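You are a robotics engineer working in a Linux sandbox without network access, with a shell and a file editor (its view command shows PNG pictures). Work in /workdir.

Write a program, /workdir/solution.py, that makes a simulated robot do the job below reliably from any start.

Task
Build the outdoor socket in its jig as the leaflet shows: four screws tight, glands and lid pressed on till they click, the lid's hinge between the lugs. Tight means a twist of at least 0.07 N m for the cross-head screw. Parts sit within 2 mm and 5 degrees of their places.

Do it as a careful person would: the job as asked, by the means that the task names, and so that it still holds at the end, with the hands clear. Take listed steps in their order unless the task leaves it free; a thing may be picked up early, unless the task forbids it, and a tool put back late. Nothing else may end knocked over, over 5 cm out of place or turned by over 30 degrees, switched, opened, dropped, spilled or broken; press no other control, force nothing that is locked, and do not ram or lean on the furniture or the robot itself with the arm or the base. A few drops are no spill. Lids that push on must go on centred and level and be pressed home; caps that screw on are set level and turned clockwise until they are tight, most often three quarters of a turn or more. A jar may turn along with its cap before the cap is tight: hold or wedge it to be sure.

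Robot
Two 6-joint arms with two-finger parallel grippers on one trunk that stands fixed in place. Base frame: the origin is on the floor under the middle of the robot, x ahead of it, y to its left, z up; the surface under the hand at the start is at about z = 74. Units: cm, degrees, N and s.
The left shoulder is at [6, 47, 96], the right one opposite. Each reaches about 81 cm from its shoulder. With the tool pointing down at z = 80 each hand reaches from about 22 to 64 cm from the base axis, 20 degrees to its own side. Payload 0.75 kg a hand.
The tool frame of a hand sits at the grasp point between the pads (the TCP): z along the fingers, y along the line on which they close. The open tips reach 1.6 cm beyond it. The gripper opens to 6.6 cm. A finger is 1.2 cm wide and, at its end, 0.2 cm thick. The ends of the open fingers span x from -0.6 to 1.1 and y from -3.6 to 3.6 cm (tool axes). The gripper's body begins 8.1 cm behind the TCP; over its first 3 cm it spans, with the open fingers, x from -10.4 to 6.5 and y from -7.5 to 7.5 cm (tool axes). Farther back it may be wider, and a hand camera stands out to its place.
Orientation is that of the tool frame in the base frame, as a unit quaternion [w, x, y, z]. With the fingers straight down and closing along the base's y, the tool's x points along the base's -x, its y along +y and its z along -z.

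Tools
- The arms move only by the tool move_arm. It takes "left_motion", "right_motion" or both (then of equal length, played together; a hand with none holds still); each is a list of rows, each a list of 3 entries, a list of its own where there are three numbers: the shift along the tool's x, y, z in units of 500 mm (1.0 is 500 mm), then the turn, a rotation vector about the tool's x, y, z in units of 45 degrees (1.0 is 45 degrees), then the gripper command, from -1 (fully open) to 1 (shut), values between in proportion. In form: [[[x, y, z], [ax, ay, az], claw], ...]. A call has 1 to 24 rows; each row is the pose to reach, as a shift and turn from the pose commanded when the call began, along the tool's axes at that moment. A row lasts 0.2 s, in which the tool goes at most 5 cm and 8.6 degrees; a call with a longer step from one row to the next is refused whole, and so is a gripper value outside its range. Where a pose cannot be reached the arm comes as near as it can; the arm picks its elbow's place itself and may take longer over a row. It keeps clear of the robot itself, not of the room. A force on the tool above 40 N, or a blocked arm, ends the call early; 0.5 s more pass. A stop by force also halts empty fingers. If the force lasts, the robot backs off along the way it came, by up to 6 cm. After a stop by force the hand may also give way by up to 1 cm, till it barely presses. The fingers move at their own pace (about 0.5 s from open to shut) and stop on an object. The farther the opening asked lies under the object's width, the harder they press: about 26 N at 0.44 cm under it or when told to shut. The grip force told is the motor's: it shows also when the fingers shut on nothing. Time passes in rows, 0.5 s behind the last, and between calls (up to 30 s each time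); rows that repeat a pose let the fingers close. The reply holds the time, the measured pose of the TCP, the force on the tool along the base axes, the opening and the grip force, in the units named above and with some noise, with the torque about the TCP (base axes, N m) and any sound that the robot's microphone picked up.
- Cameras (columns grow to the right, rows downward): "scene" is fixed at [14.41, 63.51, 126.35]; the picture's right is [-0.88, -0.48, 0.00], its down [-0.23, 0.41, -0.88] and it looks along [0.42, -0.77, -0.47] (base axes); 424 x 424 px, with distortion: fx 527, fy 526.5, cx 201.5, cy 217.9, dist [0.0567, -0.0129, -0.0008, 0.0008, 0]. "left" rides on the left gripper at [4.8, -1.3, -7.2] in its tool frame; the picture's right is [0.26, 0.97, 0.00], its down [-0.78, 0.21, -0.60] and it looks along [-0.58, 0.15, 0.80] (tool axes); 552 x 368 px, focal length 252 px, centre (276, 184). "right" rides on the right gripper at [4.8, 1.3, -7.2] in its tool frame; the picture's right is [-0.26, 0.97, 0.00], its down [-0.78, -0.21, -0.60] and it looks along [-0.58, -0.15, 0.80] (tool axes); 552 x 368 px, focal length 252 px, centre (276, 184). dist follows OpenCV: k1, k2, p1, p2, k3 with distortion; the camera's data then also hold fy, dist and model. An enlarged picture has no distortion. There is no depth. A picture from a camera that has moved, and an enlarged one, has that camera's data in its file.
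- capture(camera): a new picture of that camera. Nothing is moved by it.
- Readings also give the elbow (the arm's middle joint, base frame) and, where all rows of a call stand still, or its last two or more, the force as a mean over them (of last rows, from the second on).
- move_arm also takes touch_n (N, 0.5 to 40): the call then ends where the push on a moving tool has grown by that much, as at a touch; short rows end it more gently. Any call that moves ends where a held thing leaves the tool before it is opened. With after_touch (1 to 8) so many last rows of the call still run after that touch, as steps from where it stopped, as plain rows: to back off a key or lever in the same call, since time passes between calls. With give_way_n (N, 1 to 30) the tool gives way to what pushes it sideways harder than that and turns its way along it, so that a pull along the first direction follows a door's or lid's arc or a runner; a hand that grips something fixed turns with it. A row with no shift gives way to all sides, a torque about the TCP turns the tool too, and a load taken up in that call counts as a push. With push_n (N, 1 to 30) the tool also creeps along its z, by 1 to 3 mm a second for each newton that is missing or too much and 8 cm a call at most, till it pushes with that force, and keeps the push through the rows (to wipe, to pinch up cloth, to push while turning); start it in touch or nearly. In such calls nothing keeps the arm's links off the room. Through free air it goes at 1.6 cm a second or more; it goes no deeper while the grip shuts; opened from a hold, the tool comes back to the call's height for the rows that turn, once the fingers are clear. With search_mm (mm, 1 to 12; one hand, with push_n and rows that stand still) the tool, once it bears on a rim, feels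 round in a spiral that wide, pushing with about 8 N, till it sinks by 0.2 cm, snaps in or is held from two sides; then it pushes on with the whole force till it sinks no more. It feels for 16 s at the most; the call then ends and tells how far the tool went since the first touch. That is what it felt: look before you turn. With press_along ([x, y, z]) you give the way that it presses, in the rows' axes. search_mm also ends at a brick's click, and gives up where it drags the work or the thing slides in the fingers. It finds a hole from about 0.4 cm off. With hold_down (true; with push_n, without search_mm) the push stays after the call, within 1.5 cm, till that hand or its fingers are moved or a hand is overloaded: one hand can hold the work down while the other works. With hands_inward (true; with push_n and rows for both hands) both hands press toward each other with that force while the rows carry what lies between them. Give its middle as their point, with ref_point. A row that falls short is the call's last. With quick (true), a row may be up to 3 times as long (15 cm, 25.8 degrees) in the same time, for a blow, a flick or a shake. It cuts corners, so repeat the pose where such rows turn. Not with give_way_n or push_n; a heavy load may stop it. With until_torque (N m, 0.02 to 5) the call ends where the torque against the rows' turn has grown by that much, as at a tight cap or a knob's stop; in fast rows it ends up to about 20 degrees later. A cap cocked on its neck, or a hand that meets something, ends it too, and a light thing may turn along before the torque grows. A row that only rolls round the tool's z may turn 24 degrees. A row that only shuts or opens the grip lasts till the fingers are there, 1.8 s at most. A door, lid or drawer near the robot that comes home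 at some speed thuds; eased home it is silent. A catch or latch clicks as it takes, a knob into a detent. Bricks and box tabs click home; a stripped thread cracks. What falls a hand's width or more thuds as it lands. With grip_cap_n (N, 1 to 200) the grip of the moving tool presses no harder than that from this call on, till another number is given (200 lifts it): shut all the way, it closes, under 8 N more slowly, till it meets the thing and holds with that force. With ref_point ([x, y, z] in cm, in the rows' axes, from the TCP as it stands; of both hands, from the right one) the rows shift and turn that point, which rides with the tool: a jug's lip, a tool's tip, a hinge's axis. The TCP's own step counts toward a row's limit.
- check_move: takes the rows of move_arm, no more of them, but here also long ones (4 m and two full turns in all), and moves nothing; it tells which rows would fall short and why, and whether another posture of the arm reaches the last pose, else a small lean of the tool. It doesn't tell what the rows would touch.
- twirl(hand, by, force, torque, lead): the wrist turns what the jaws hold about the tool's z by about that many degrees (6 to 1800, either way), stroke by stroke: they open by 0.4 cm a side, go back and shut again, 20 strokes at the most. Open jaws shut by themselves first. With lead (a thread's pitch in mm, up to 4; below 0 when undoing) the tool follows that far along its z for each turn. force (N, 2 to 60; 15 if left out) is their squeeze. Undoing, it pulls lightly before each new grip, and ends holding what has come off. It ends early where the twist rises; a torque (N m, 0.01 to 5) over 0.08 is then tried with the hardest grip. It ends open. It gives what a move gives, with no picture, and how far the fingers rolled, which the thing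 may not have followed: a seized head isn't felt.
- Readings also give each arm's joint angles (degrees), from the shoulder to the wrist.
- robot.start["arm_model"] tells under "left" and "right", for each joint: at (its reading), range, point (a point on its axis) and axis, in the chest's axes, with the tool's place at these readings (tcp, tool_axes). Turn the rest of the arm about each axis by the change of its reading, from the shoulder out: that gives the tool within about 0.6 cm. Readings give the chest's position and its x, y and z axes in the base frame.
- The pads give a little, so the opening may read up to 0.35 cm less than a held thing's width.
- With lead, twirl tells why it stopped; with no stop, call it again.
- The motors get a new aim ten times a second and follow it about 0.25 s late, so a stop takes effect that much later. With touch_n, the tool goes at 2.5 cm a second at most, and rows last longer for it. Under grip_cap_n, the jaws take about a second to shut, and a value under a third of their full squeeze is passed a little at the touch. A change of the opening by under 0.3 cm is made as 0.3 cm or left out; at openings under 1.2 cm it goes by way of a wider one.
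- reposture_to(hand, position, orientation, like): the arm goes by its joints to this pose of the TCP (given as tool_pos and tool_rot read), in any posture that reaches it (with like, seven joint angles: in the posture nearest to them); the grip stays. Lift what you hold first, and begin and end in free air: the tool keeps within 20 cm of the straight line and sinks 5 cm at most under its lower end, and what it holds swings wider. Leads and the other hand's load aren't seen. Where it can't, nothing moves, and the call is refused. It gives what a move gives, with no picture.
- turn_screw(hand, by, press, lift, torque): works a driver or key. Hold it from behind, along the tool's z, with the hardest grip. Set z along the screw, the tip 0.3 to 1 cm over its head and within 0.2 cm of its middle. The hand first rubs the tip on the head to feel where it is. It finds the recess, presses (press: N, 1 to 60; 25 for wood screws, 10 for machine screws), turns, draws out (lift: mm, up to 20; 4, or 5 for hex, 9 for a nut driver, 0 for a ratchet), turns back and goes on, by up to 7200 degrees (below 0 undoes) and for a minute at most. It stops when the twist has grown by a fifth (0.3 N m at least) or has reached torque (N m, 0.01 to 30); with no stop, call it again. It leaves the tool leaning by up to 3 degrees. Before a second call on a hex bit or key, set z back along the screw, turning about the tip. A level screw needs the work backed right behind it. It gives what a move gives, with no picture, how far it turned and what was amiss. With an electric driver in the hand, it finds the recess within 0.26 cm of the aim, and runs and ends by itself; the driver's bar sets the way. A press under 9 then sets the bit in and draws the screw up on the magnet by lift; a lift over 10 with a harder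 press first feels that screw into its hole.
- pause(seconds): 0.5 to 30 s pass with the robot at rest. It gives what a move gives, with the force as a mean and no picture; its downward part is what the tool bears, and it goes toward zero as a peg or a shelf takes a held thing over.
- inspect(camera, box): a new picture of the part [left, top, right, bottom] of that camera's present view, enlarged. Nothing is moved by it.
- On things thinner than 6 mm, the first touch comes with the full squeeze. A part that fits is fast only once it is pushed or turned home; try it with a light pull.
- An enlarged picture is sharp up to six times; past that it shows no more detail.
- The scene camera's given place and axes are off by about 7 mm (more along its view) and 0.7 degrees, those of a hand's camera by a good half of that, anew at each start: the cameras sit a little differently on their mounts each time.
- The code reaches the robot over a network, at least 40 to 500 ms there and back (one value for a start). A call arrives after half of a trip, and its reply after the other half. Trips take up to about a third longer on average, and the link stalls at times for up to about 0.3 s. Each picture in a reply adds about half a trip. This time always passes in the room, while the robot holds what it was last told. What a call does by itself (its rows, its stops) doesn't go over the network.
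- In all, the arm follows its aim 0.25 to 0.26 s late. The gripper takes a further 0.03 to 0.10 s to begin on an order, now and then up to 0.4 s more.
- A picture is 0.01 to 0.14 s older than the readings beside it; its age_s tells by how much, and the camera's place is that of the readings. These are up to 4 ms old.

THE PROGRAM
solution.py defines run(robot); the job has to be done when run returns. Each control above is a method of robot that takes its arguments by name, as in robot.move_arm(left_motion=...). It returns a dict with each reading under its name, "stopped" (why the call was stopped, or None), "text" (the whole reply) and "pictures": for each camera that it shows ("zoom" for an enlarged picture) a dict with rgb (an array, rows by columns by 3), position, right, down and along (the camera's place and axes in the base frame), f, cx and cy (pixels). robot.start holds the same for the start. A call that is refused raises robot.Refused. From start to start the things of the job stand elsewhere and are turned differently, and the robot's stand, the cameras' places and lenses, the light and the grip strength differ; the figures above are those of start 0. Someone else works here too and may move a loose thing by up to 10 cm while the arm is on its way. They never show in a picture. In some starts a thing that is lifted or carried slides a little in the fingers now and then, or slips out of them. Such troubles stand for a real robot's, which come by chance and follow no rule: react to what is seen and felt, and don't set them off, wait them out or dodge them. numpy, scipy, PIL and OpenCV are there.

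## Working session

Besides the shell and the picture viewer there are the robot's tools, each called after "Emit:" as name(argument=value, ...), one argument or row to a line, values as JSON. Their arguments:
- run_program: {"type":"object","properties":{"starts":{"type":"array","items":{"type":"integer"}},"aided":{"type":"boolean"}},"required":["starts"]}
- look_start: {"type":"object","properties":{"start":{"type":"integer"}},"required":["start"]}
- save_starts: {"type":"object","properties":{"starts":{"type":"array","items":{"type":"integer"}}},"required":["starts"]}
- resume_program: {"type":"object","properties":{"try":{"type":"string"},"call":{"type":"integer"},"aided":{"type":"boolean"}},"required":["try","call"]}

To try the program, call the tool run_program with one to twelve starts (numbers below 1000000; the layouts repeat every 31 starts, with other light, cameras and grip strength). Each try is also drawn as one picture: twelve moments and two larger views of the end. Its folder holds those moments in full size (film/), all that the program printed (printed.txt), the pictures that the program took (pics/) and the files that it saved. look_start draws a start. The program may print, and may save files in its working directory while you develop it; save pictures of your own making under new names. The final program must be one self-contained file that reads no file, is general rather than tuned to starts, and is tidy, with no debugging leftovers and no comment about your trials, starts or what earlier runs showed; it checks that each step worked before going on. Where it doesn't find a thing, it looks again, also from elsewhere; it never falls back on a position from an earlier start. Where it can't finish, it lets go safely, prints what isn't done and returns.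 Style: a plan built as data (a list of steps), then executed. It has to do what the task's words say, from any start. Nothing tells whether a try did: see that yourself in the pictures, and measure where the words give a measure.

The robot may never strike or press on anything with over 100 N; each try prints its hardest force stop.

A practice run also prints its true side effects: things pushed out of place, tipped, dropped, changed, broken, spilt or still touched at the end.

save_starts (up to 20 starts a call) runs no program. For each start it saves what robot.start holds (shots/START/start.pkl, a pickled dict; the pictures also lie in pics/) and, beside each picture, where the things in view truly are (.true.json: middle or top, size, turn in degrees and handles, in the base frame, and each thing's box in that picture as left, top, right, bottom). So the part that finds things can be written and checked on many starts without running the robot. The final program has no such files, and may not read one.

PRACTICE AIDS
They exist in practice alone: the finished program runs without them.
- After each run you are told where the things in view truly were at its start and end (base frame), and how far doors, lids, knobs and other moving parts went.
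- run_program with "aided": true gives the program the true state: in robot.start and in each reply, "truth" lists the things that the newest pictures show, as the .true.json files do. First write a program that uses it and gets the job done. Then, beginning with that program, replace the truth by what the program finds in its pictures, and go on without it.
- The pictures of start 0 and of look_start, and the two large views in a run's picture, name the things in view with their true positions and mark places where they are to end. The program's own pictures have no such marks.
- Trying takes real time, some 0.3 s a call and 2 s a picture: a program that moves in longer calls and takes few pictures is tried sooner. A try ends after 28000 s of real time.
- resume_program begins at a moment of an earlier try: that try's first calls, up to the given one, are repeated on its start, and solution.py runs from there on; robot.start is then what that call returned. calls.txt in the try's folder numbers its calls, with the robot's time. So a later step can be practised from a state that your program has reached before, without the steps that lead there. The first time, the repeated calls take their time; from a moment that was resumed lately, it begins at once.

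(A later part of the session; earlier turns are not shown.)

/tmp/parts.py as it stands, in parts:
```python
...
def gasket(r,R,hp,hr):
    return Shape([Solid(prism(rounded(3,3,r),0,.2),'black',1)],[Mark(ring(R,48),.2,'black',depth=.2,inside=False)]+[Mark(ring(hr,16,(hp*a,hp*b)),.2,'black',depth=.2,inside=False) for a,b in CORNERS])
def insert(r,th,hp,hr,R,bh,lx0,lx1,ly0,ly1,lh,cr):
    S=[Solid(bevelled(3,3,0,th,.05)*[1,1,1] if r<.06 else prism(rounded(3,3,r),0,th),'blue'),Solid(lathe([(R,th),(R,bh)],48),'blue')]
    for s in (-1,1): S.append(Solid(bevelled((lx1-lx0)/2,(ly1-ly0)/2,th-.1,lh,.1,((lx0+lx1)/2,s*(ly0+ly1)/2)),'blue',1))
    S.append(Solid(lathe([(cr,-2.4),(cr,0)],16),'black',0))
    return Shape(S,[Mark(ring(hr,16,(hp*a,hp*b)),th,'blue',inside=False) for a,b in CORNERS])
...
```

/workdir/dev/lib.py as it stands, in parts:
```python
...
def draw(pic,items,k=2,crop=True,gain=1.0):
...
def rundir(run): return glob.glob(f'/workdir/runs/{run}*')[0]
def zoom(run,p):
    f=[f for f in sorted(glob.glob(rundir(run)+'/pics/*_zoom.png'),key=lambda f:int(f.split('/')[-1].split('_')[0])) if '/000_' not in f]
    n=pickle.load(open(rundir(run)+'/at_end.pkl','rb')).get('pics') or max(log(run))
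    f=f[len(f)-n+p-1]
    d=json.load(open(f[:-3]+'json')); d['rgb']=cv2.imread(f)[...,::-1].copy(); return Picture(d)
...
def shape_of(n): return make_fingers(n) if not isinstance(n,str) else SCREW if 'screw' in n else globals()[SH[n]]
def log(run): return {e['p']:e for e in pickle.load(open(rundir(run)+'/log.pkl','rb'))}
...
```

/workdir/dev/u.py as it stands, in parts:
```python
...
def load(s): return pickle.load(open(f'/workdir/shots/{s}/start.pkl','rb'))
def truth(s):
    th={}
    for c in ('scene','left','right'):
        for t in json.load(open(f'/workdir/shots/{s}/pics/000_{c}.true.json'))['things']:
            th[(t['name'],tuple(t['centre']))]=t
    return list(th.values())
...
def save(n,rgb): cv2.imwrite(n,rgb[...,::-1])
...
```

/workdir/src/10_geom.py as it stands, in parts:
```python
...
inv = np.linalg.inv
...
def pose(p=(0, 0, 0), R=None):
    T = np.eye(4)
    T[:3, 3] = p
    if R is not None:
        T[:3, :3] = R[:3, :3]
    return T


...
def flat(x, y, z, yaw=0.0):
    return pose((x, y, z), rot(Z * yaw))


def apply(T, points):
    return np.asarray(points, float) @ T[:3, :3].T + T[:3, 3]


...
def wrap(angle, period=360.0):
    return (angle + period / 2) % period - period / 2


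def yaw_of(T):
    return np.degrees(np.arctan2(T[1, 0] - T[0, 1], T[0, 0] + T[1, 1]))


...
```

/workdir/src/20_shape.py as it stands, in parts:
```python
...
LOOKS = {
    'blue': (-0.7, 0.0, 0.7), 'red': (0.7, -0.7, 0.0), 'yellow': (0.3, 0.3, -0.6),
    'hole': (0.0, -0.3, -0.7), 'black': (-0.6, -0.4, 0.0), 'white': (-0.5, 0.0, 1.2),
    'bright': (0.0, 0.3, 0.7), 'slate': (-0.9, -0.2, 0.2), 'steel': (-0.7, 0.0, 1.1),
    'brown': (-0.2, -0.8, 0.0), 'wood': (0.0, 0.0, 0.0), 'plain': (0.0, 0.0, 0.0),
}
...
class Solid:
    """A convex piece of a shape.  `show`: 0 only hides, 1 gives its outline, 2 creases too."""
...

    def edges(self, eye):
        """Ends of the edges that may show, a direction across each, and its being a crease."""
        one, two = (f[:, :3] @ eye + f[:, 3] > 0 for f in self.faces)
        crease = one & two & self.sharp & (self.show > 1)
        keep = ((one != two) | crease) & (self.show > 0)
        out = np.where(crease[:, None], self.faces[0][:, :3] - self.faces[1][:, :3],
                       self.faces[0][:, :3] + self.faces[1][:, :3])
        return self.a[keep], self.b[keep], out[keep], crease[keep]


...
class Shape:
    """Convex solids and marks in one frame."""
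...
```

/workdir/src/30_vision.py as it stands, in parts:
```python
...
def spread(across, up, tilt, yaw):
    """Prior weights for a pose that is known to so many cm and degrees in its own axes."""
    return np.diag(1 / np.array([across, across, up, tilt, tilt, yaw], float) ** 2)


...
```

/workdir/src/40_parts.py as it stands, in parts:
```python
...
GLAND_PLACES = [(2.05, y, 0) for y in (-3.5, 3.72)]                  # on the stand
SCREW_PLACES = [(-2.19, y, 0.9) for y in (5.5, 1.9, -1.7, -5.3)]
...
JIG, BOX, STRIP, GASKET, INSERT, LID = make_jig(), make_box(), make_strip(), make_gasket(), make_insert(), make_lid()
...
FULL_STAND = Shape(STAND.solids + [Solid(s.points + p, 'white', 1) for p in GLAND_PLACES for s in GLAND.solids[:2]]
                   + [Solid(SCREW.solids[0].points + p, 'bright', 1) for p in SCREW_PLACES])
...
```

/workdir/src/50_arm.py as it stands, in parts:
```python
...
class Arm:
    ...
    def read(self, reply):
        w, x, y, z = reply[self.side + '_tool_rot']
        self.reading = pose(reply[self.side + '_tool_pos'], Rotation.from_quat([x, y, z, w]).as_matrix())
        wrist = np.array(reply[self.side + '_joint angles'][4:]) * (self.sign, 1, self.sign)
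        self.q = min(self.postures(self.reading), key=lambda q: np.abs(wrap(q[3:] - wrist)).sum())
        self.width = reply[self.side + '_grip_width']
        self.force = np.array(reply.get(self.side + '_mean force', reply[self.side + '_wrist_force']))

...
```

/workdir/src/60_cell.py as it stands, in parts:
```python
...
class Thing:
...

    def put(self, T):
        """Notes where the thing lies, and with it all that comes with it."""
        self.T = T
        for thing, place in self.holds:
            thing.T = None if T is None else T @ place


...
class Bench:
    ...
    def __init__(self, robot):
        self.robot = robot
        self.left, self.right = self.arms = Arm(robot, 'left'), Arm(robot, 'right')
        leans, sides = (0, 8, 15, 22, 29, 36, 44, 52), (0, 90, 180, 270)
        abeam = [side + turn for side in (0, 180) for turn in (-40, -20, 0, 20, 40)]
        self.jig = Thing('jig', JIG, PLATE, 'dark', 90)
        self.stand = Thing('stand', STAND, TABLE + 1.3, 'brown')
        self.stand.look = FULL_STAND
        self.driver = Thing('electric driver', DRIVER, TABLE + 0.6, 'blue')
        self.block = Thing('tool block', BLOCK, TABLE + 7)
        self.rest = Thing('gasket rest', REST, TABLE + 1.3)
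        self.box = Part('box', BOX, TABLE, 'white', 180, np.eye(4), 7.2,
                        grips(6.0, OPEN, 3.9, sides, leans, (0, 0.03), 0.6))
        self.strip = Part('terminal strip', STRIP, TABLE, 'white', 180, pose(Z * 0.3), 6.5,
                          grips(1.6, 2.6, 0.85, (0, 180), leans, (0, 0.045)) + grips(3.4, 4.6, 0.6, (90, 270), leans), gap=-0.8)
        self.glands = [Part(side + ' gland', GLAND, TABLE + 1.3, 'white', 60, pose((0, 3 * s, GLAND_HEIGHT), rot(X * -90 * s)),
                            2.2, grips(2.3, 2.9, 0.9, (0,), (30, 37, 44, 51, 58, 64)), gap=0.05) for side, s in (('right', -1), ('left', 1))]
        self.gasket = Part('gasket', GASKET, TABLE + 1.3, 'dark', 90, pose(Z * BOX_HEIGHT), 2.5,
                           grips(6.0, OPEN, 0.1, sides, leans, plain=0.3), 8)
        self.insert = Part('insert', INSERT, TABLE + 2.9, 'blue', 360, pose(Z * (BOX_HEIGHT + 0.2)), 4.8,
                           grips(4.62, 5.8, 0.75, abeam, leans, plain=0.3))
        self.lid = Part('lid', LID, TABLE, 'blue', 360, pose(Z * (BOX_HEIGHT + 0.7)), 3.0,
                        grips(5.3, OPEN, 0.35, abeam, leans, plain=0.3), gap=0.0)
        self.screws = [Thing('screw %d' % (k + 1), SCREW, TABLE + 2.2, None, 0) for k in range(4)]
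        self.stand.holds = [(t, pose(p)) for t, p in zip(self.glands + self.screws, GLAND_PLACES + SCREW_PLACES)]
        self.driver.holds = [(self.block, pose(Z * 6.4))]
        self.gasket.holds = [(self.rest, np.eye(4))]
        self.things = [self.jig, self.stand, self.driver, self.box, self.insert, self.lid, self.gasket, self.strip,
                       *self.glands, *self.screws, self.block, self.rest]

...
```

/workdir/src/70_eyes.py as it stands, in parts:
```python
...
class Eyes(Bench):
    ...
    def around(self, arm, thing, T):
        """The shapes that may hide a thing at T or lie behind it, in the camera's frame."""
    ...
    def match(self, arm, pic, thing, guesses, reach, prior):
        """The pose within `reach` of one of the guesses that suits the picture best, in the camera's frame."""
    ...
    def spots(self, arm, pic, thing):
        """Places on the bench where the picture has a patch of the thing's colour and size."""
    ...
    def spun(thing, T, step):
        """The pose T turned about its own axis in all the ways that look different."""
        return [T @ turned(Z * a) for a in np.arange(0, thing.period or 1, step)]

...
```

```bash
cd /workdir; cat src/80_hands.py src/85_job.py dev/tail.py dev/mk.py dev/e4.py dev/lib.py dev/v.py dev/t_plan.py
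```

```text
# ---------------------------------------------------------------- picking up and setting down

RELAYS = [(x, y) for x in (29, 32, 35, 38, 41, 44) for y in range(-18, 19, 3)]


class Hands(Eyes):
    """Picks parts up, and passes them from hand to hand or from grip to grip by way of the table."""

    def risk(self, arm, part, grip, T, lift, obstacles):
        """How awkward it is for an arm to hold a part at T, coming from `lift` up its axis; inf if it cannot."""
        q = arm.solve(T @ grip.T, np.array([0, 0, 0, 0, 60, 0]), spare=2)
        above = None if q is None else arm.solve(T @ pose(Z * lift) @ grip.T, q, spare=2)
        if above is None or np.abs(above - q).max() > 45:
            return np.inf
        gap = min(self.room(self.balls(arm, p, grip.opening, False), obstacles, False) for p in (q, above))
        if gap < part.gap:
            return np.inf
        cramp = min(np.min(np.minimum(p - JOINT_LOW, JOINT_HIGH - p) / (1, 1, 2, 2, 1, 2)) for p in (q, above))
        straight = min(abs(q[4]), abs(above[4]))
        return 0.3 / (min(gap, 2) - part.gap + 0.2) + 3 / min(cramp, 15) + max(20 - straight, 0) / 10

    def choices(self, part, poses, arms, lift):
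        """Each (risk, arm, grip, pose) with which the part can be held in one of these poses, the best first."""
        obstacles = self.placed(part)
        found = [(self.risk(arm, part, grip, T, lift, obstacles) + grip.cost / 2, arm, grip, T)
                 for arm in arms for T in poses for grip in part.grips]
        return sorted((f for f in found if f[0] < np.inf), key=lambda f: f[0])

    def relays(self, part):
        """Free places on the table that both hands reach."""
        def space(place):
            ball = np.array([[*place, TABLE + 5, 0]])
            return min([6.0] + [t.shape.distance(apply(inv(t.T), ball[:, :3] - Z * h))[0] - part.radius
                                for t in self.placed(part) for h in (4.5, 2)])

        def rank(place):
            far = max(norm(arm.shoulder[:2] - place) for arm in self.arms)
            return max(far - 56, 0) + 2 * (6 - space(place)) + 0.05 * norm(part.T[:2, 3] - place)

        best = []
        for place in sorted(RELAYS, key=rank):
            if space(place) > 1.5 and all(norm(np.subtract(place, p)) > 5 for p in best):
                best.append(place)
        return [flat(*place, TABLE - part.shape.low[2]) for place in best[:4]]

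    def plan(self, part):
        """The next move with a part: the arm, the grip, the pose to bring it to, and whether that is its seat."""
        seats = part.alike(self.jig.T @ part.seat)
        if not part.round:
            seats = seats[:1]
        firsts = self.choices(part, part.alike(part.T), self.arms, 3.0)
        lasts = self.choices(part, seats, self.arms, part.lift)
        if not firsts or not lasts:
            raise Trouble('no grip will do for the ' + part.name)
        ends = {}
        for risk, arm, grip, T in lasts:
            ends.setdefault((arm, grip), (risk, T))
        plans = [(risk + ends[arm, grip][0], arm, grip, T, ends[arm, grip][1], True)
                 for risk, arm, grip, T in firsts if (arm, grip) in ends]
        best = min(plans, key=lambda p: p[0], default=(np.inf,))
        starts = {}
        for risk, arm, grip, T in firsts:
            starts.setdefault((arm, grip), (risk, T))
        obstacles = self.placed(part)

        def cheapest(options, poses, bound):
            """The best of these ways to hold the part that also works in one of the poses."""
            found = (bound,)
            for (arm, grip), (risk, T) in options.items():
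                for place in poses if risk + grip.cost / 2 + 0.35 < found[0] else ():
                    total = risk + grip.cost / 2 + self.risk(arm, part, grip, place, 3.0, obstacles)
                    if total < found[0]:
                        found = (total, arm, grip, T, place)
            return found

        for place in self.relays(part):
            for yaw in np.arange(0, 1 if part.round else part.period, 15):
                poses = part.alike(place @ turned(Z * yaw))[::2 if part.round else 1]
                onward = cheapest(ends, poses, best[0] - firsts[0][0] - 0.5)
                there = cheapest(starts, poses, best[0] - onward[0] - 0.2) if len(onward) > 1 else ()
                if len(there) > 1:
                    best = (there[0] + onward[0] + 0.2, *there[1:], False)
        if len(best) == 1:
            raise Trouble('there is no way to bring the %s to its place' % part.name)
        _, arm, grip, start, goal, last = best
        grip = copy.copy(grip)
        grip.T = inv(part.T) @ start @ grip.T
        return arm, grip, goal @ inv(start) @ part.T, last

    def pick(self, arm, part, grip):
        """Takes hold of a part and lifts it.  Gives False if it lies elsewhere than was thought."""
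        def above(height):
            return part.T @ grip.T @ pose(-Z * height / math.cos(math.radians(grip.lean)))

        depth = part.shape.high[2] - apply(grip.T, TIP)[2]
        before = part.T
        hover = above(depth + 2.5)
        arm.jaws(grip.opening)
        self.travel(arm, hover if arm.solve(hover) is not None else pose(Z * 3) @ part.T @ grip.T)
        if not self.locate(arm, part, 1.0, 8):
            part.put(None)
            return False
        if norm((part.T - before)[:3, 3]) > 2.5 or self.risk(arm, part, grip, part.T, 3.0, self.placed(part)) == np.inf:
            return False
        for _ in range(4):
            arm.go(above(depth + 0.6), rest=2)
            if not self.locate(arm, part, 0.1):
                return False
            if norm(arm.off(above(depth + 0.6))) < 0.3:
                break
        arm.settle(part.T @ grip.T, unit((part.T @ grip.T)[:3, 2]), within=0.12, tries=3)
        arm.jaws(0, part.squeeze)
        if abs(arm.width - grip.width + 0.1) > 0.4:
            arm.jaws(grip.opening)
            arm.go(above(depth + 2))
            return False
        arm.held, arm.grip, arm.grasped = part, inv(arm.T) @ part.T, arm.width
        arm.grip[1, 3] = 0
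        for thing in self.things:
            thing.holds = [h for h in thing.holds if thing is not part and h[0] is not part]
        arm.go(pose(Z * 3) @ arm.T, step=0.6, rest=2)
        self.regard(arm, 0.15, 2)
        return True

    def release(self, arm, opening):
        part, arm.held = arm.held, None
        part.T = arm.T @ arm.grip
        arm.jaws(opening)
        return part

    def set_down(self, arm, grip, T):
        """Sets the held part on the table."""
        part = arm.held
        self.travel(arm, pose(Z * 3) @ T @ inv(arm.grip))
        self.regard(arm)
        tool, foot = T @ inv(arm.grip), apply(arm.grip, Z * part.shape.low[2])
        arm.go(pose(Z * 1.0) @ tool, step=0.5)
        arm.feel(tool, -Z, 1.2, foot)
        arm.push([np.zeros(3)])
        self.release(arm, grip.opening)
        arm.shift[2] += T[2, 3] - part.T[2, 3]
        part.T, part.height = levelled(part.T, T[2, 3]), T[2, 3]
        arm.go(pose(Z * 3.5) @ arm.T, rest=2)
        if not self.locate(arm, part, 0.5, 8):
            part.put(None)

    def fetch(self, part):
        """Gets a part into a hand that can seat it.  Gives that arm, the grip and the seat."""
        for _ in range(8):
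            self.search([part])
            arm, grip, goal, last = self.plan(part)
            if not self.pick(arm, part, grip):
                continue
            if last:
                return arm, grip, goal
            self.set_down(arm, grip, goal)
        raise Trouble('could not get hold of the ' + part.name)

# ---------------------------------------------------------------- the job

class Job(Hands):
    """The steps of the leaflet."""

    def survey(self):
        self.search(self.things[:8])

    def sight_jig(self, arm, tool):
        """Corrects the hand's pose by the jig, from a place near `tool` where the held part hides little of it."""
        def merit(T):
            q = arm.solve(T, spare=1)
            if q is None or self.room(self.balls(arm, q, arm.width), self.placed()) < 1.5:
                return -np.inf
            view = inv(T @ arm.camera)
            points = apply(view @ self.jig.T, self.jig.spots)
            shapes = [(make_fingers(round(arm.width, 2)), inv(arm.camera)), (arm.held.shape, inv(arm.camera) @ arm.grip)]
            shown = arm.lens.holds(arm.lens.pixels(points)) & (cast(shapes, points)[2] < 0)
            return min(shown.mean(), 0.7) - 0.03 * norm((T - tool)[:3, 3])

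        views = [pose((x, y, z)) @ tool for x in (-8, -4, 0, 3) for y in (-8, -4, 0, 4, 8) for z in (0.5, 4)]
        for T in sorted(views, key=merit, reverse=True)[:3]:
            self.travel(arm, T)
            if self.locate(arm, self.jig, sure=0.55):
                return
        raise Trouble('the jig does not show')

    def line_up(self, arm, seat, height, reference, within=0.08):
        """Brings the held part to rest on the axis of its seat, that far from it."""
        part, way = arm.held, -seat[:3, 2]
        for attempt in range(5):
            self.regard(arm)
            if not self.locate(arm, reference, sure=0.5):
                raise Trouble('the %s does not show' % reference.name)
            T, point = seat @ pose(Z * height) @ inv(arm.grip), apply(arm.grip, Z * part.shape.low[2])
            off = arm.off(T, point)
            print('  line up', off.round(2), rotvec(arm.T @ inv(T)).round(1))  # DEV
            if norm(off - way * (off @ way) * 0.7) < within * (1 + attempt / 3) and norm(rotvec(arm.T @ inv(T))) < 1.0:
                return T, point
            arm.settle(T, way, point, within, tries=3)
        raise Trouble('the %s cannot be lined up' % part.name)

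    def bring(self, part):
        """Fetches a part and holds it before its seat."""
        arm, grip, seat = self.fetch(part)
        tool = seat @ pose(Z * part.lift) @ inv(arm.grip)
        self.sight_jig(arm, tool)
        self.travel(arm, tool)
        return arm, grip, seat

    def leave(self, arm, opening, seat, away=4.0):
        """Lets go of a part at its seat and backs off."""
        part = self.release(arm, opening)
        arm.go(pose(seat[:3, 2] * away) @ arm.T, step=0.6, rest=2)
        part.T, part.fixed = seat, True

    def misfit(self, arm, part, reference):
        """How far a part is seen to lie from its seat: shift and turn in its own axes.  None if it does not show."""
        if not self.locate(arm, reference, sure=0.5):
            return None
        pic = self.snap(arm, apply(part.T, part.shape.points), 1.0)
        fit = self.match(arm, pic, part, [part.T], 0.6, spread(0.3, 0.3, 4, 4))
        return untwist(inv(part.T) @ arm.T @ arm.camera @ fit.T) if fit.score > 0.5 else None

    def seat_box(self):
        arm, grip, seat = self.bring(self.box)
        self.line_up(arm, seat, 5.9, self.jig, 0.1)
        tool = seat @ inv(arm.grip)
        arm.feel(tool, -Z, 0.4, force=5, step=0.5)
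        arm.push([-Z * 3, -Z * 5, -Z * 2])
        self.leave(arm, OPEN, seat)
        print(self.misfit(arm, self.box, self.jig))

# ================================================================ DEV
import pickle, base64, zlib
np.set_printoptions(suppress=True, linewidth=200, precision=2)
class Counted:
    def __init__(s, robot, n=0):
        s._r, s.n, s.pics, s.truth, s.clock = robot, n, 0, None, 0
        s.start = robot.start
    def __getattr__(s, k):
        f = getattr(s._r, k)
        if k == 'Refused': return f
        def g(**a):
            s.n += 1
            r = f(**a)
            if k == 'inspect': s.pics += 1
            s.truth = r.get('truth', s.truth); s.clock = r.get('clock', s.clock)
            if k == 'check_move' and 'short' in r['text']: print('  [%d] CHECK' % s.n, r['text'][:400])
            if r.get('stopped'): print('  [%d] STOPPED' % s.n, r['stopped'])
            for l in r['text'].split('\n'):
                if any(w in l.lower() for w in ('sound', 'click', 'thud', 'crack', 'heard', 'microphone')): print('  [%d] ' % s.n, l[:200])
            return r
        return g
LOG = []
_match = Eyes.match
def _m(self, arm, pic, thing, guesses, reach, prior):
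    fit = _match(self, arm, pic, thing, guesses, reach, prior)
    if pic.f > arm.lens.f * 1.001 or len(guesses) < 4:
        W = arm.T @ arm.camera @ fit.T; g = min(guesses, key=lambda g: norm(rotvec(inv(g) @ W)))
        print('  [%d p%d] %s sees %s %.2f n%d reach %.1f d' % (self.robot.n, self.robot.pics, arm.side[0], thing.name, fit.score, fit.count, reach), (W - g)[:3, 3], rotvec(W @ inv(g)).round(1))
        names = {id(t.shape): t.name for t in self.things}
        LOG.append(dict(n=self.robot.n, p=self.robot.pics, side=arm.side, name=thing.name, T=fit.T, score=fit.score, guesses=guesses, reach=reach, prior=prior,
                        others=[(names.get(id(s), round(arm.width, 2)), T) for s, T in self.around(arm, thing, guesses[0])],
                        cam=arm.T @ arm.camera, camera=arm.camera, q=arm.q, truth=self.robot.truth, shift=arm.shift.copy(), tilt=arm.tilt))
    return fit
Eyes.match = _m
def traced(cls, name, show):
    f = getattr(cls, name)
    def g(self, *a, **k):
        r = f(self, *a, **k); print('[%d] %s' % (self.robot.n, name), show(self, r, *a, **k)); return r
    setattr(cls, name, g)
traced(Hands, 'plan', lambda s, r, p: (p.name, r[0].side, r[1].lean, 'F' if r[1].flipped else 'n', r[2][:2, 3], round(yaw_of(r[2])), (r[2] @ r[1].T)[:3, 2], r[3]))
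traced(Hands, 'pick', lambda s, r, arm, p, g: (r, arm.width, None if not r else untwist(g.T @ arm.grip)))
traced(Arm, 'settle', lambda s, r, T, *a, **k: (s.off(T), rotvec(s.T @ inv(T))))
def dump(b):
    idx = lambda t: None if t is None else b.things.index(t)
    return dict(n=b.robot.n, pics=b.robot.pics, start={k: v for k, v in b.robot.start.items()},
                arms=[{k: (idx(v) if k == 'held' else v) for k, v in a.__dict__.items() if k not in ('robot', 'lens')} for a in b.arms],
                things=[dict({k: v for k, v in t.__dict__.items() if k in ('T', 'fixed', 'height', 'done')}, holds=[(idx(h), T) for h, T in t.holds]) for t in b.things],
                extra=getattr(b, 'extra', None))
def mark(b, name):
    d = dump(b); st = d['start'] = {k: v for k, v in d['start'].items() if k != 'truth'}
    st['pictures'] = {k: {kk: (vv[:1, :1] * 0 if kk == 'rgb' else vv) for kk, vv in v.items()} for k, v in st['pictures'].items()}
    pickle.dump(d, open('at_%s.pkl' % name, 'wb')); print('MARK', name, 'call', b.robot.n, 'clock', b.robot.clock)
def begin(cls, robot, state):
    if state is None: return cls(Counted(robot))
    d = pickle.loads(zlib.decompress(base64.b64decode(state)))
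    r = Counted(robot, d['n']); r.start = d['start']
    for v in r.start['pictures'].values(): v['rgb'] = np.zeros((368, 552, 3), np.uint8)
    b = cls(r); b.extra = d['extra']
    for a, s in zip(b.arms, d['arms']):
        a.__dict__.update(s); a.held = None if s['held'] is None else b.things[s['held']]
    for t, s in zip(b.things, d['things']):
        t.__dict__.update(s); t.holds = [(b.things[i], T) for i, T in s['holds']]
    return b
def tru(b, name):
    for t in b.robot.truth or []:
        if name in t['name']: print('  TRUTH', t['name'], t['centre'], 'yaw', wrap(t.get('yaw', 0) + 90), 'tilt', t.get('tilt'))
def run(robot):
    b = begin(Job, robot, STATE)
    try: experiment(b)
    except Trouble as e: print('TROUBLE', e)
    finally:
        pickle.dump(LOG, open('log.pkl', 'wb')); mark(b, 'end')
# usage: mk.py experiment.py [RUN_START mark]
import sys,glob,base64,zlib,pickle
s=''.join(open(f).read() for f in sorted(glob.glob('/workdir/src/[1-8]*.py')))+open('/workdir/dev/tail.py').read()+open(sys.argv[1]).read()
st=None
if len(sys.argv)>2:
    f=glob.glob('/workdir/runs/%s*/at_%s.pkl'%(sys.argv[2],sys.argv[3]))[0]; raw=open(f,'rb').read(); st=base64.b64encode(zlib.compress(raw)).decode(); print(f,'call',pickle.loads(raw)['n'])
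open('/workdir/solution.py','w').write(s+'\nSTATE=%r\n'%st)
compile(open('/workdir/solution.py').read(),'s','exec')
def experiment(b):
    b.survey(); mark(b,'survey')
    b.seat_box(); tru(b,'box'); mark(b,'box')
    part=b.strip
    arm,grip,seat=b.bring(part); mark(b,'stripover')
    T,point=b.line_up(arm,seat,4.5,b.box); tru(b,'strip')
    T,point=b.line_up(arm,seat,1.8,b.box); tru(b,'strip'); mark(b,'stripin')
    arm.feel(seat@inv(arm.grip),-Z,0.3,point,force=4)
    b.regard(arm); b.locate(arm,b.box); tru(b,'strip')
import glob,sys
sys.path.insert(0,'/workdir/dev')
from u import save,mont,load,truth
import pickle,json,time
import os
for _f in sorted(glob.glob('/workdir/src/*.py')):
    if os.path.basename(_f)<os.environ.get('UPTO','89'): exec(compile(open(_f).read(),_f,'exec'))
np.set_printoptions(suppress=True,linewidth=200,precision=3)
def picfile(run,i):
    f=glob.glob(f'/workdir/runs/{run:03d}_*/pics/{i:03d}_*.png')[0]
    d=json.load(open(f[:-3]+'json')); d['rgb']=cv2.imread(f)[...,::-1].copy(); return Picture(d)
def draw(pic,items,k=2,crop=True,gain=1.0):
    im=cv2.resize(np.clip(pic.rgb*float(gain),0,255).astype(np.uint8),None,fx=k,fy=k,interpolation=cv2.INTER_CUBIC); us=[]
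    for i,(sh,T) in enumerate(items):
        o=Outline(pic,sh,T,[x for j,x in enumerate(items) if j!=i],3.0)
        if not len(o.P): continue
        u,n,off,w=o.search(pic,T,3); g=(w*np.exp(-.5*(off/1.)**2)).max(1)
        if i==0: us=u
        for p,q,sg in zip(u,g,o.signed):
            c=((0,255,0) if sg else (0,255,255)) if q>.3 else ((255,0,0) if sg else (255,0,255))
            x,y=np.round((p+.5)*k-.5).astype(int); im[max(y,0):y+2,max(x,0):x+2]=c
    if crop and len(us):
        a=np.maximum((us.min(0)-15)*k,0).astype(int); b=((us.max(0)+15)*k).astype(int); im=im[a[1]:b[1],a[0]:b[0]]
    return im
def tune(make,par,free,obs,iters=6,widths=(3,1.5,1),step=0.01,verbose=True,prior=None):
    "obs: list of [pic,T,others]; refines poses and the shape's parameters together"
    for it in range(iters):
        wd=widths[min(it*len(widths)//iters,len(widths)-1)]
        sh=make(**par); H=np.eye(len(free))/0.3**2; b=np.zeros(len(free))
        shp=[make(**{**par,k:par[k]+step}) for k in free]; sc=[]
        from scipy.spatial import cKDTree
        for ob in obs:
            pic=ob[0]; f=refine(pic,sh,ob[1],ob[2],widths=(wd,),prior=prior); ob[1]=T=f.T; sc.append(f.score)
            o=Outline(pic,sh,T,ob[2],2.0); u,n,off,w=o.search(pic,T,int(2.5*wd+2))
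            near=w*np.exp(-.5*(off/wd)**2); tot=near.sum(1); r=(near*off).sum(1)/np.maximum(tot,1e-9); W=tot/(tot+.25)
            J=o.slopes(pic,T,np.zeros(3)); K=[]
            for s2 in shp:
                o2=Outline(pic,s2,T,ob[2],2.0); u2,n2=o2.project(pic,T)
                dd,ii=cKDTree(np.c_[u2,n2*6]).query(np.c_[u,n*6])
                K.append(np.where(dd<2.5,np.sum((u2[ii]-u)*unit(n+n2[ii]),1)/step,0))
            K=np.array(K).T; A=(J.T*W)@J+(np.eye(6)*1e-3 if prior is None else prior); B=(J.T*W)@K; Ai=inv(A)
            H+=(K.T*W)@K-B.T@Ai@B; b+=(K.T*W)@r-B.T@Ai@((J.T*W)@r)
        d=np.linalg.solve(H,b)
        for k,x in zip(free,d): par[k]+=float(np.clip(x,-.15,.15))
    if verbose: print({k:round(v,3) for k,v in par.items()},'\n sd',np.sqrt(np.diag(inv(H))),'\n scores',np.round(sc,2))
    return par
def rectify(pic,T,o,a,b,ra,rb,ppc=40,gain=1.,grid=1.):
    "plane o+a*s+b*t in the frame T (camera frame); s to the right, t upward"
    s=np.arange(ra[0],ra[1],1/ppc); t=np.arange(rb[1],rb[0],-1/ppc); S,Tt=np.meshgrid(s,t)
    u=pic.pixels(apply(T,np.array(o)+S[...,None]*np.array(a)+Tt[...,None]*np.array(b))).astype(np.float32)
    im=np.clip(cv2.remap(pic.rgb,u[...,0],u[...,1],cv2.INTER_CUBIC)*float(gain),0,255).astype(np.uint8)
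    for x in np.arange(np.ceil(ra[0]/grid)*grid,ra[1],grid):
        i=int(round((x-ra[0])*ppc)); im[::4,min(i,im.shape[1]-1)]=(255,0,0) if abs(x)<1e-6 else (0,255,0); cv2.putText(im,f'{x:g}',(i+1,10),0,.35,(255,255,0))
    for y in np.arange(np.ceil(rb[0]/grid)*grid,rb[1],grid):
        j=int(round((rb[1]-y)*ppc)); im[min(j,im.shape[0]-1),::4]=(255,0,0) if abs(y)<1e-6 else (0,255,0); cv2.putText(im,f'{y:g}',(0,j-1),0,.35,(255,255,0))
    return im
def rundir(run): return glob.glob(f'/workdir/runs/{run}*')[0]
def zoom(run,p):
    f=[f for f in sorted(glob.glob(rundir(run)+'/pics/*_zoom.png'),key=lambda f:int(f.split('/')[-1].split('_')[0])) if '/000_' not in f]
    n=pickle.load(open(rundir(run)+'/at_end.pkl','rb')).get('pics') or max(log(run))
    f=f[len(f)-n+p-1]
    d=json.load(open(f[:-3]+'json')); d['rgb']=cv2.imread(f)[...,::-1].copy(); return Picture(d)
SH={'jig':'JIG','stand':'STAND','electric driver':'DRIVER','box':'BOX','insert':'INSERT','lid':'LID','gasket':'GASKET','terminal strip':'STRIP','right gland':'GLAND','left gland':'GLAND','tool block':'BLOCK','gasket rest':'REST'}
def shape_of(n): return make_fingers(n) if not isinstance(n,str) else SCREW if 'screw' in n else globals()[SH[n]]
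def log(run): return {e['p']:e for e in pickle.load(open(rundir(run)+'/log.pkl','rb'))}
def ob(run,p):
    e=log(run)[p]; return [zoom(run,p),e['T'],[(shape_of(n),T) for n,T in e['others']]]
# usage: v.py RUN ncol scale p.. (suffix r = raw)
import sys; sys.path.insert(0,'/workdir/dev')
from lib import *
run=sys.argv[1]; L=log(run); ims=[]; k=float(sys.argv[3])
for a in sys.argv[4:]:
    p=int(a.rstrip('r')); pic=zoom(run,p)
    if a.endswith('r') or p not in L: im=pic.rgb.copy()
    else:
        o=ob(run,p); sh=FULL_STAND if L[p]['name']=='stand' else shape_of(L[p]['name'])
        im=pic.rgb.copy(); O=Outline(pic,sh,o[1],o[2],4.0)
        if len(O.P):
            u,n,off,w=O.search(pic,o[1],3); g=(w*np.exp(-.5*(off/1.2)**2)).max(1)
            for q,v,sg in zip(u,g,O.signed):
                x,y=np.round(q).astype(int); im[max(y,0):y+2,max(x,0):x+2]=((0,255,0) if sg else (0,255,255)) if v>.3 else ((255,0,0) if sg else (255,0,255))
    if k!=1: im=cv2.resize(im,None,fx=k,fy=k,interpolation=cv2.INTER_AREA if k<1 else cv2.INTER_CUBIC)
    cv2.putText(im,a,(2,12),0,.45,(255,255,0),1); ims.append(im)
save('/tmp/a.png',mont(ims,int(sys.argv[2])))
import sys; sys.path.insert(0,'/workdir/dev')
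from lib import *
class Rb: pass
N={'stand':'screw stand','electric driver':'electric cross screwdriver','box':'large socket box','insert':'large socket insert','lid':'large socket lid','gasket':'large gasket','terminal strip':'terminal strip'}
def world(s,jig):
    rb=Rb(); rb.start=load(s); b=Hands(rb); tr={t['name']:t for t in truth(s)}
    b.jig.T=flat(*jig,PLATE); b.jig.fixed=True
    for t in b.things[1:8]:
        x=tr[N[t.name]]; t.put(flat(*x['centre'][:2],t.height,x['yaw']+90))
    return b
if __name__=='__main__':
  J={0:(50.6,-5.4),1:(50.6,-5.3),8:(55.9,-10),14:(50.7,-3.8),15:(50.6,-14.6),28:(55.4,-5.5),3:(56,-15)}
  for s in map(int,sys.argv[1:]):
    b=world(s,J[s]); print('start',s,J[s])
    for p in (b.box,b.strip,*b.glands,b.gasket,b.insert,b.lid):
        out='  %-15s'%p.name
        for k in range(4):
            t0=time.time()
            try: arm,g,goal,last=b.plan(p)
            except Trouble as e: out+=str(e); break
            z=(goal@g.T)[:3,2]
            out+=' | %s L%d%s a%.1f ->(%.0f %.0f) z%s %.1fs'%(arm.side[0],g.lean,'F' if g.flipped else 'n',norm(apply(g.T,TIP)[:2]),*goal[:2,3],z.round(1),time.time()-t0)
            p.T=goal
            for th in b.things: th.holds=[h for h in th.holds if th is not p and h[0] is not p]
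            if last: break
        p.T=b.jig.T@p.seat
        print(out,flush=True)
```

```bash
cd /workdir; ls runs/020_start0 runs/020_start0/film; tail -30 runs/020_start0/printed.txt; sed -n 50,80p runs/020_start0/calls.txt | cut -c1-220
```

```text
runs/020_start0:
at_end.pkl
at_survey.pkl
calls.txt
film
film.png
log.pkl
pics
printed.txt
solution.py

runs/020_start0/film:
00_0s.png
01_5s.png
02_16s.png
03_21s.png
04_27s.png
05_38s.png
06_43s.png
07_59s.png
08_67s.png
09_75s.png
10_88s.png
11_92s.png
  [6 p2] r sees jig 0.73 n1046 reach 1.0 d [ 0.13  0.03 -0.19] [ 0.  -0.1  0. ]
  [7 p3] r sees stand 0.87 n623 reach 1.0 d [-0.03  0.03  0.13] [-0.2 -1.2  0.1]
  [8 p4] r sees electric driver 0.88 n215 reach 1.0 d [-0.46  0.11  0.07] [0.4 1.2 1.3]
  [9 p5] r sees box 0.96 n760 reach 1.0 d [-0.06 -0.03  0.13] [0.4 0.2 0.1]
  [10 p6] r sees gasket 0.93 n526 reach 1.0 d [-0.02 -0.07 -0.06] [ 0.1  0.6 10. ]
  [11 p7] r sees terminal strip 0.40 n112 reach 1.0 d [-2.71 -0.88  3.51] [ 0.4 -1.1 -0.8]
  [12 p8] r sees terminal strip 0.17 n204 reach 1.0 d [ 3.14  2.27 -3.26] [0.4 0.1 3.1]
  [16 p10] r sees jig 0.70 n429 reach 3.0 d [-0.7   0.14 -0.02] [-0.1  1.1 -0.1]
  [20 p12] l sees jig 0.98 n131 reach 3.9 d [0.22 0.25 0.43] [ 1.6 -0.8 -1.2]
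  [21 p13] l sees insert 0.18 n557 reach 1.0 d [ 1.29 -0.   -2.01] [ 0.5 -3.6  0.8]
  [22 p14] l sees lid 0.87 n202 reach 1.0 d [ 0.09 -0.   -0.21] [-3.9  0.1 -0.3]
  [23 p15] l sees terminal strip 0.98 n290 reach 1.0 d [-0.03  0.08 -0.13] [1.1 1.3 1.7]
  [27 p17] l sees jig 0.83 n386 reach 2.7 d [-0.22  1.22 -0.54] [ 2.3 -0.2  0.1]
  [31 p19] r sees jig 0.76 n815 reach 3.4 d [ 0.33 -0.1  -0.03] [ 0.1 -0.7 -0.3]
  [37 p21] l sees jig 0.73 n914 reach 3.3 d [ 0.12 -0.26 -0.02] [-0.5 -0.5  0.3]
  [38 p22] l sees insert 0.24 n345 reach 1.0 d [ 2.47 -0.23 -5.39] [ 0.  -1.1  1.6]
  [42 p24] r sees jig 0.73 n911 reach 3.4 d [ 0.32  0.11 -0.  ] [ 0.1 -0.3  0.6]
  [46 p26] l sees jig 0.00 n0 reach 4.2 d [ 0. -0.  0.] [ 0.  0. -0.]
  [52 p28] l sees jig 0.77 n973 reach 1.9 d [ 0.12 -0.37  0.21] [-0.7 -0.1 -0.3]
  [53 p29] l sees insert 0.85 n239 reach 1.0 d [-0.07  0.06  0.15] [0.3 1.6 0.3]
MARK survey call 53 clock 59.2
[53] plan ('box', 'right', 15, 'F', array([50.87, -5.24]), 0, array([ 0.26, -0.  , -0.97]), True)
  [60 p30] r sees box 0.98 n468 reach 3.3 d [-0.17 -0.17 -0.05] [0.2 0.4 0.9]
  [62 p31] r sees box 0.90 n768 reach 0.4 d [-0.    0.01  0.02] [-0.   0.1  0. ]
[64] settle (array([0.07, 0.02, 0.05]), array([-0.36, -0.03,  0.1 ]))
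  [68 p32] r sees box 0.83 n817 reach 0.3 d [ 0.16  0.14 -0.03] [0.2 0.2 0.2]
[68] pick (True, 5.93, array([-0.04,  0.02, -0.1 ,  0.25, -0.21, -0.38]))
  [70] STOPPED stopped in row 16 (right hand): the held thing left the tool; the commanded pose is now the measured one
TROUBLE the box slipped out of the fingers
MARK end call 70 clock 91.8
50 59.2 s move_arm
51 59.4 s inspect
52 59.5 s inspect
53 60.3 s inspect
54 62.7 s move_arm
55 62.8 s check_move
56 67.5 s move_arm
57 67.6 s check_move
58 71.4 s move_arm
59 74.8 s move_arm
60 75.0 s inspect
61 76.7 s move_arm
62 76.8 s inspect
63 79.4 s move_arm
64 81.8 s move_arm
65 83.7 s move_arm
66 85.3 s move_arm
67 87.7 s move_arm
68 87.8 s inspect
69 88.1 s check_move
70 91.8 s move_arm
```

View /workdir/runs/020_start0/film.png

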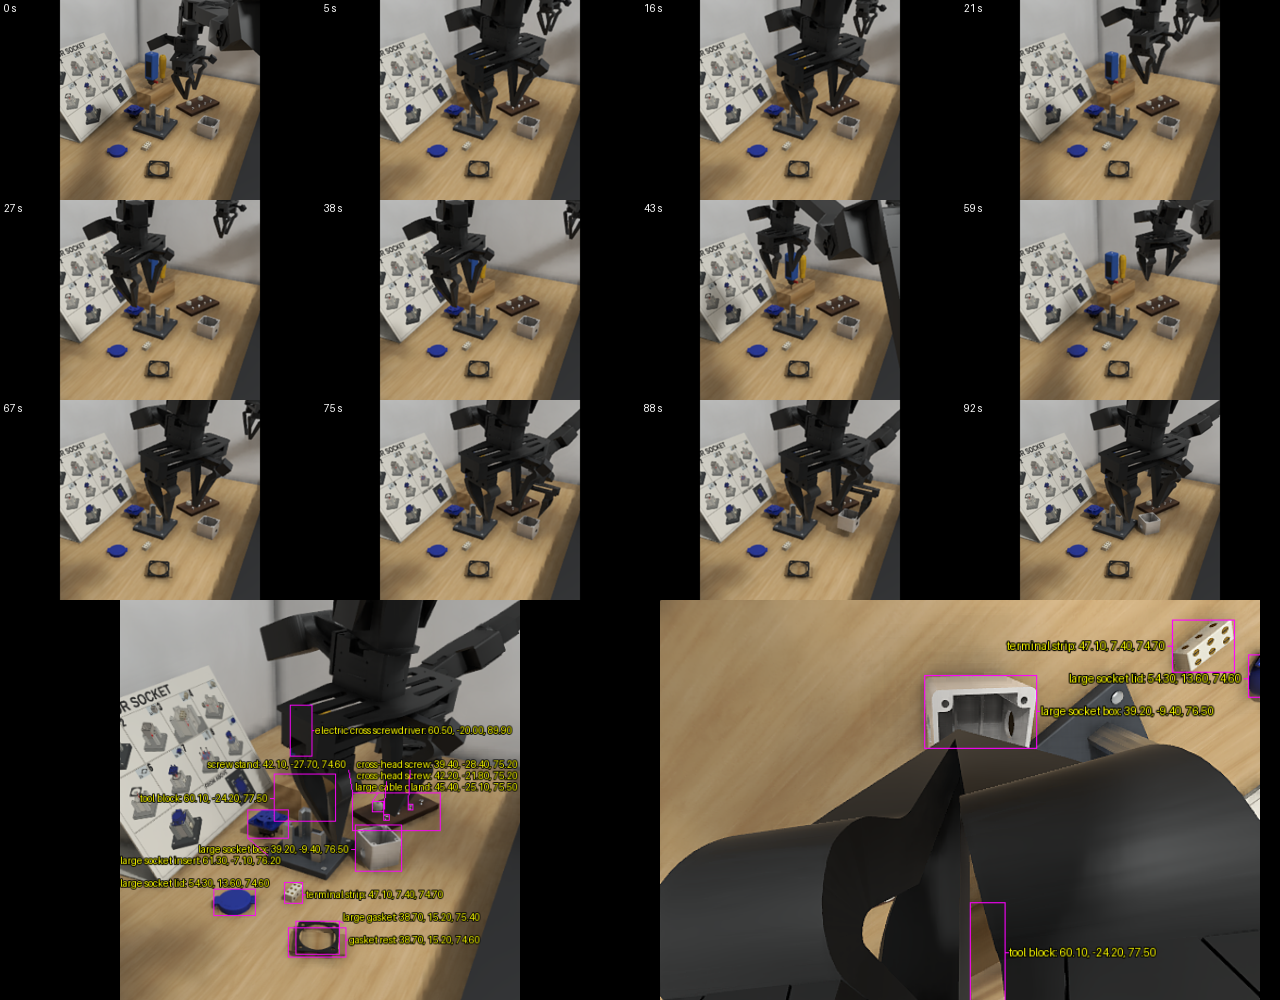

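```bash
cd /workdir; export OMP_NUM_THREADS=1 OPENBLAS_NUM_THREADS=1; cat >> dev/lib.py <<'E'
class Rb: pass
def bench(run,markname='end',cls=None):
    d=pickle.load(open(rundir(run)+'/at_%s.pkl'%markname,'rb')); r=Rb(); r.start=d['start']; r.n=0
    for v in r.start['pictures'].values(): v['rgb']=np.zeros((368,552,3),np.uint8)
    b=(cls or Job)(r)
    for a,s in zip(b.arms,d['arms']):
        a.__dict__.update(s); a.held=None if s['held'] is None else b.things[s['held']]
    for t,s in zip(b.things,d['things']):
        t.__dict__.update(s); t.holds=[(b.things[i],T) for i,T in s['holds']]
    return b
def stand_at(b,e):
    arm=getattr(b,e['side']); arm.shift,arm.tilt,arm.q,arm.camera=e['shift'].copy(),e['tilt'],e['q'],e['camera']
    T=e['cam']@inv(e['camera']); arm.reading=pose(T[:3,3]-arm.shift,arm.tilt.T@T[:3,:3]); return arm
E
cat > /tmp/t.py <<'E'
import sys; sys.path.insert(0,'/workdir/dev')
from lib import *
b=bench('020','survey'); L=log('020')
arm=stand_at(b,L[6]); arm.width=6.61; pic=zoom('020',1)
T=b.insert.T; print(T[:3,3], b.driver.T[:3,3], b.block.T[:3,3], yaw_of(b.block.T)); b.insert.T=None; b.lid.T=None
S=b.spots(arm,pic,b.insert); print([s[:3,3] for s in S])
for s in S:
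    f=b.match(arm,pic,b.insert,b.spun(b.insert,s,12),1+.4*b.insert.radius,spread(3,1.5,3,10)); W=arm.T@arm.camera@f.T; print(f.score,f.shown,f.count,W[:3,3],yaw_of(W))
print(yaw_of(T))
view=inv(arm.T@arm.camera)
im=draw(pic,[(INSERT,view@T)]+b.around(arm,b.insert,T),k=2,crop=False)
save('/tmp/a.png',im)
E
python3 /tmp/t.py
```

```text
[61.494 -7.501 76.9  ] [ 59.862 -20.031  74.6  ] [ 59.862 -20.031  81.   ] 171.2656078172808
[array([61.5, -7. , 76.9])]
0.8292265465246316 0.37037037037037035 21 [61.803 -7.203 76.673] -87.7614267887859
88.73885234693124
```

View /tmp/a.png

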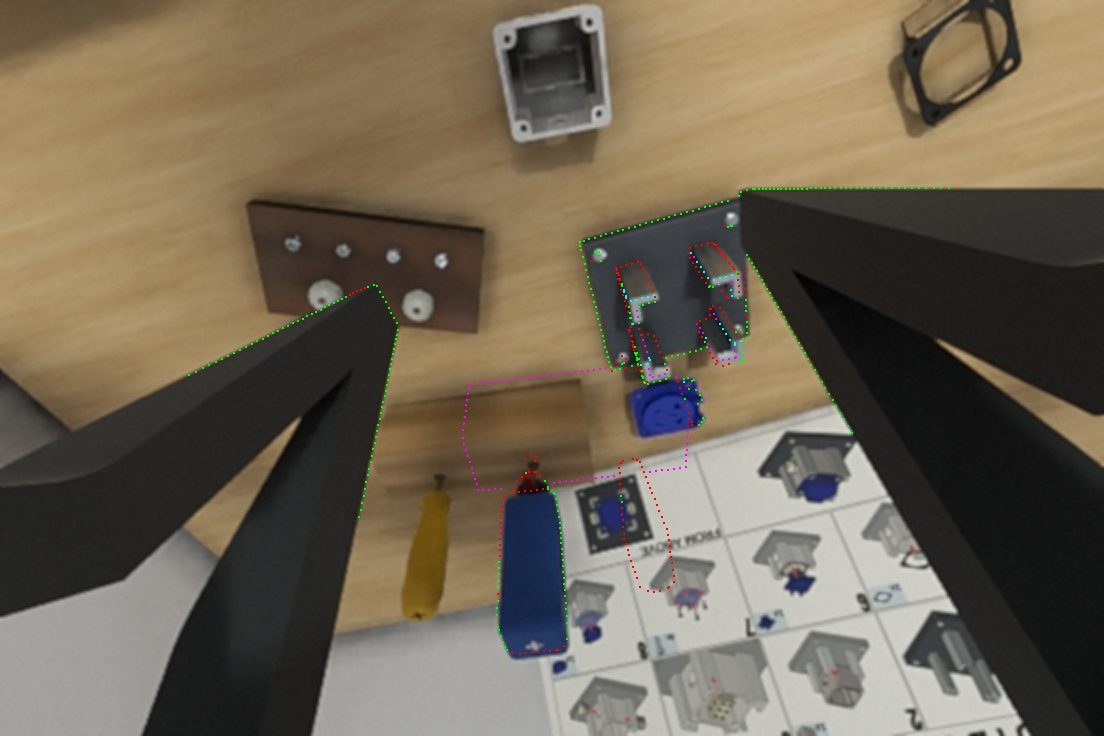

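```bash
cd /workdir; export OMP_NUM_THREADS=1 OPENBLAS_NUM_THREADS=1; python3 - <<'E'
import re
def sub(f,a,b,n=1):
    s=open(f).read(); assert a in s,(f,a); open(f,'w').write(s.replace(a,b) if n==0 else s.replace(a,b,n))
sub('src/20_shape.py',"""    def edges(self, eye):
        \"\"\"Ends of the edges that may show""","""    def moved(self, T):
        return Solid(apply(T, self.points), list(LOOKS)[self.material], self.show)

    def edges(self, eye):
        \"\"\"Ends of the edges that may show""")
s=open('src/40_parts.py').read()
i=s.index('FULL_STAND'); j=s.index('REST =')
open('src/40_parts.py','w').write(s[:i]+s[j:])
sub('src/60_cell.py',"""    def put(self, T):""","""    def hold(self, pairs):
        \"\"\"Notes the things that come with this one, each with its place; it is known by their looks too.\"\"\"
        self.holds = pairs
        extra = [s.moved(place) for thing, place in pairs for s in thing.shape.solids if s.show]
        self.look = Shape(self.shape.solids + extra, self.shape.marks) if extra else self.shape

    def put(self, T):""")
sub('src/60_cell.py',"        self.stand.look = FULL_STAND\n","")
sub('src/60_cell.py',"""        self.stand.holds = [(t, pose(p)) for t, p in zip(self.glands + self.screws, GLAND_PLACES + SCREW_PLACES)]
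        self.driver.holds = [(self.block, pose(Z * 6.4))]
        self.gasket.holds = [(self.rest, np.eye(4))]""","""        self.stand.hold([(t, pose(p)) for t, p in zip(self.glands + self.screws, GLAND_PLACES + SCREW_PLACES)])
        self.driver.hold([(self.block, pose(Z * 6.4))])
        self.gasket.hold([(self.rest, np.eye(4))])""")
sub('src/80_hands.py',"""            thing.holds = [h for h in thing.holds if thing is not part and h[0] is not part]""","""            thing.hold([h for h in thing.holds if thing is not part and h[0] is not part])""")
sub('dev/tail.py',"t.holds = [(b.things[i], T) for i, T in s['holds']]","t.hold([(b.things[i], T) for i, T in s['holds']])")
sub('dev/lib.py',"t.holds=[(b.things[i],T) for i,T in s['holds']]","t.hold([(b.things[i],T) for i,T in s['holds']])")
sub('dev/v.py',"sh=FULL_STAND if L[p]['name']=='stand' else shape_of(L[p]['name'])","sh=look_of(L[p])")
sub('dev/tail.py',"name=thing.name, T=fit.T,","name=thing.name, holds=[(h.name, T) for h, T in thing.holds], T=fit.T,")
open('dev/lib.py','a').write('''
def look_of(e):
    sh=shape_of(e['name']); extra=[s.moved(T) for n,T in e.get('holds',[]) for s in shape_of(n).solids if s.show]
    return Shape(sh.solids+extra,sh.marks) if extra else sh
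''')
E
cat > /tmp/t.py <<'E'
import sys; sys.path.insert(0,'/workdir/dev')
from lib import *
for s in range(31):
    tr={t['name']:t for t in truth(s)}
    d=tr.get('electric cross screwdriver'); k=tr.get('tool block'); m=[t for n,t in tr.items() if 'screwdriver' in n and 'electric' not in n]
    if s==0: print(tr.keys()); print(d,k,m)
    if d and k:
        F=flat(*d['centre'],d['yaw']+90)
        print(s,d['centre'],round(wrap(d['yaw']+90)),apply(inv(F),k['centre']),wrap(k['yaw']-d['yaw']),k['size'],[apply(inv(F),x['centre']) for x in m])
E
python3 /tmp/t.py
```

```text
dict_keys(['large socket box', 'terminal strip', 'large gasket', 'large socket insert', 'large cable gland', 'cross-head screw', 'large socket lid', 'gasket rest', 'electric cross screwdriver', 'cross screwdriver', 'screw stand', 'way bar (green end pushed in: it drives in; red: o'])
{'name': 'electric cross screwdriver', 'centre': [60.5, -20.0, 89.9], 'size': [4.2, 4.2, 13.4], 'yaw': -97.0, 'tilt': 0, 'foot_top_z': [83.2, 96.6], 'box': [329, 211, 378, 294]} None [{'name': 'cross screwdriver', 'centre': [59.6, -28.3, 84.1], 'size': [3.2, 2.8, 19.0], 'yaw': -97.0, 'tilt': 1, 'foot_top_z': [74.6, 93.6], 'box': [282, 210, 305, 277]}]
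3 [64.8, -31.2, 89.9] -3 [  0.22   -4.194 -12.4  ] 0.0 [19.0, 7.0, 7.0] [array([ 0.24 , -8.399, -5.8  ])]
4 [59.7, -19.4, 89.9] 2 [  0.153  -4.208 -12.4  ] 0.0 [19.0, 7.0, 7.0] [array([ 0.11 , -8.309, -5.8  ])]
5 [59.8, -24.0, 89.9] 1 [  0.125  -4.303 -12.4  ] 0.0 [19.0, 7.0, 7.0] [array([ 0.053, -8.402, -5.8  ])]
15 [58.1, -29.1, 89.9] 1 [  0.127  -4.203 -12.4  ] 0.0 [19.0, 7.0, 7.0] [array([ 0.153, -8.404, -5.8  ])]
18 [60.5, -20.8, 89.9] 2 [  0.053  -4.204 -12.4  ] 0.0 [19.0, 7.0, 7.0] [array([ 0.01 , -8.305, -5.8  ])]
22 [60.4, -20.2, 89.9] -9 [  0.064  -4.242 -12.4  ] 0.0 [19.0, 7.0, 7.0] [array([-0.001, -8.302, -5.8  ])]
23 [58.7, -20.0, 89.9] 12 [  0.126  -4.218 -12.4  ] 0.0 [19.0, 7.0, 7.0] [array([ 0.077, -8.297, -5.8  ])]
26 [59.9, -24.1, 89.9] 6 [  0.158  -4.24  -12.4  ] 0.0 [19.0, 7.0, 7.0] [array([ 0.127, -8.359, -5.8  ])]
28 [65.9, -22.8, 89.9] -3 [  0.12   -4.199 -12.4  ] 0.0 [19.0, 7.0, 7.0] [array([ 0.135, -8.304, -5.8  ])]
30 [60.6, -30.7, 89.9] 2 [  0.053  -4.204 -12.4  ] 0.0 [19.0, 7.0, 7.0] [array([ 0.107, -8.409, -5.8  ])]
```

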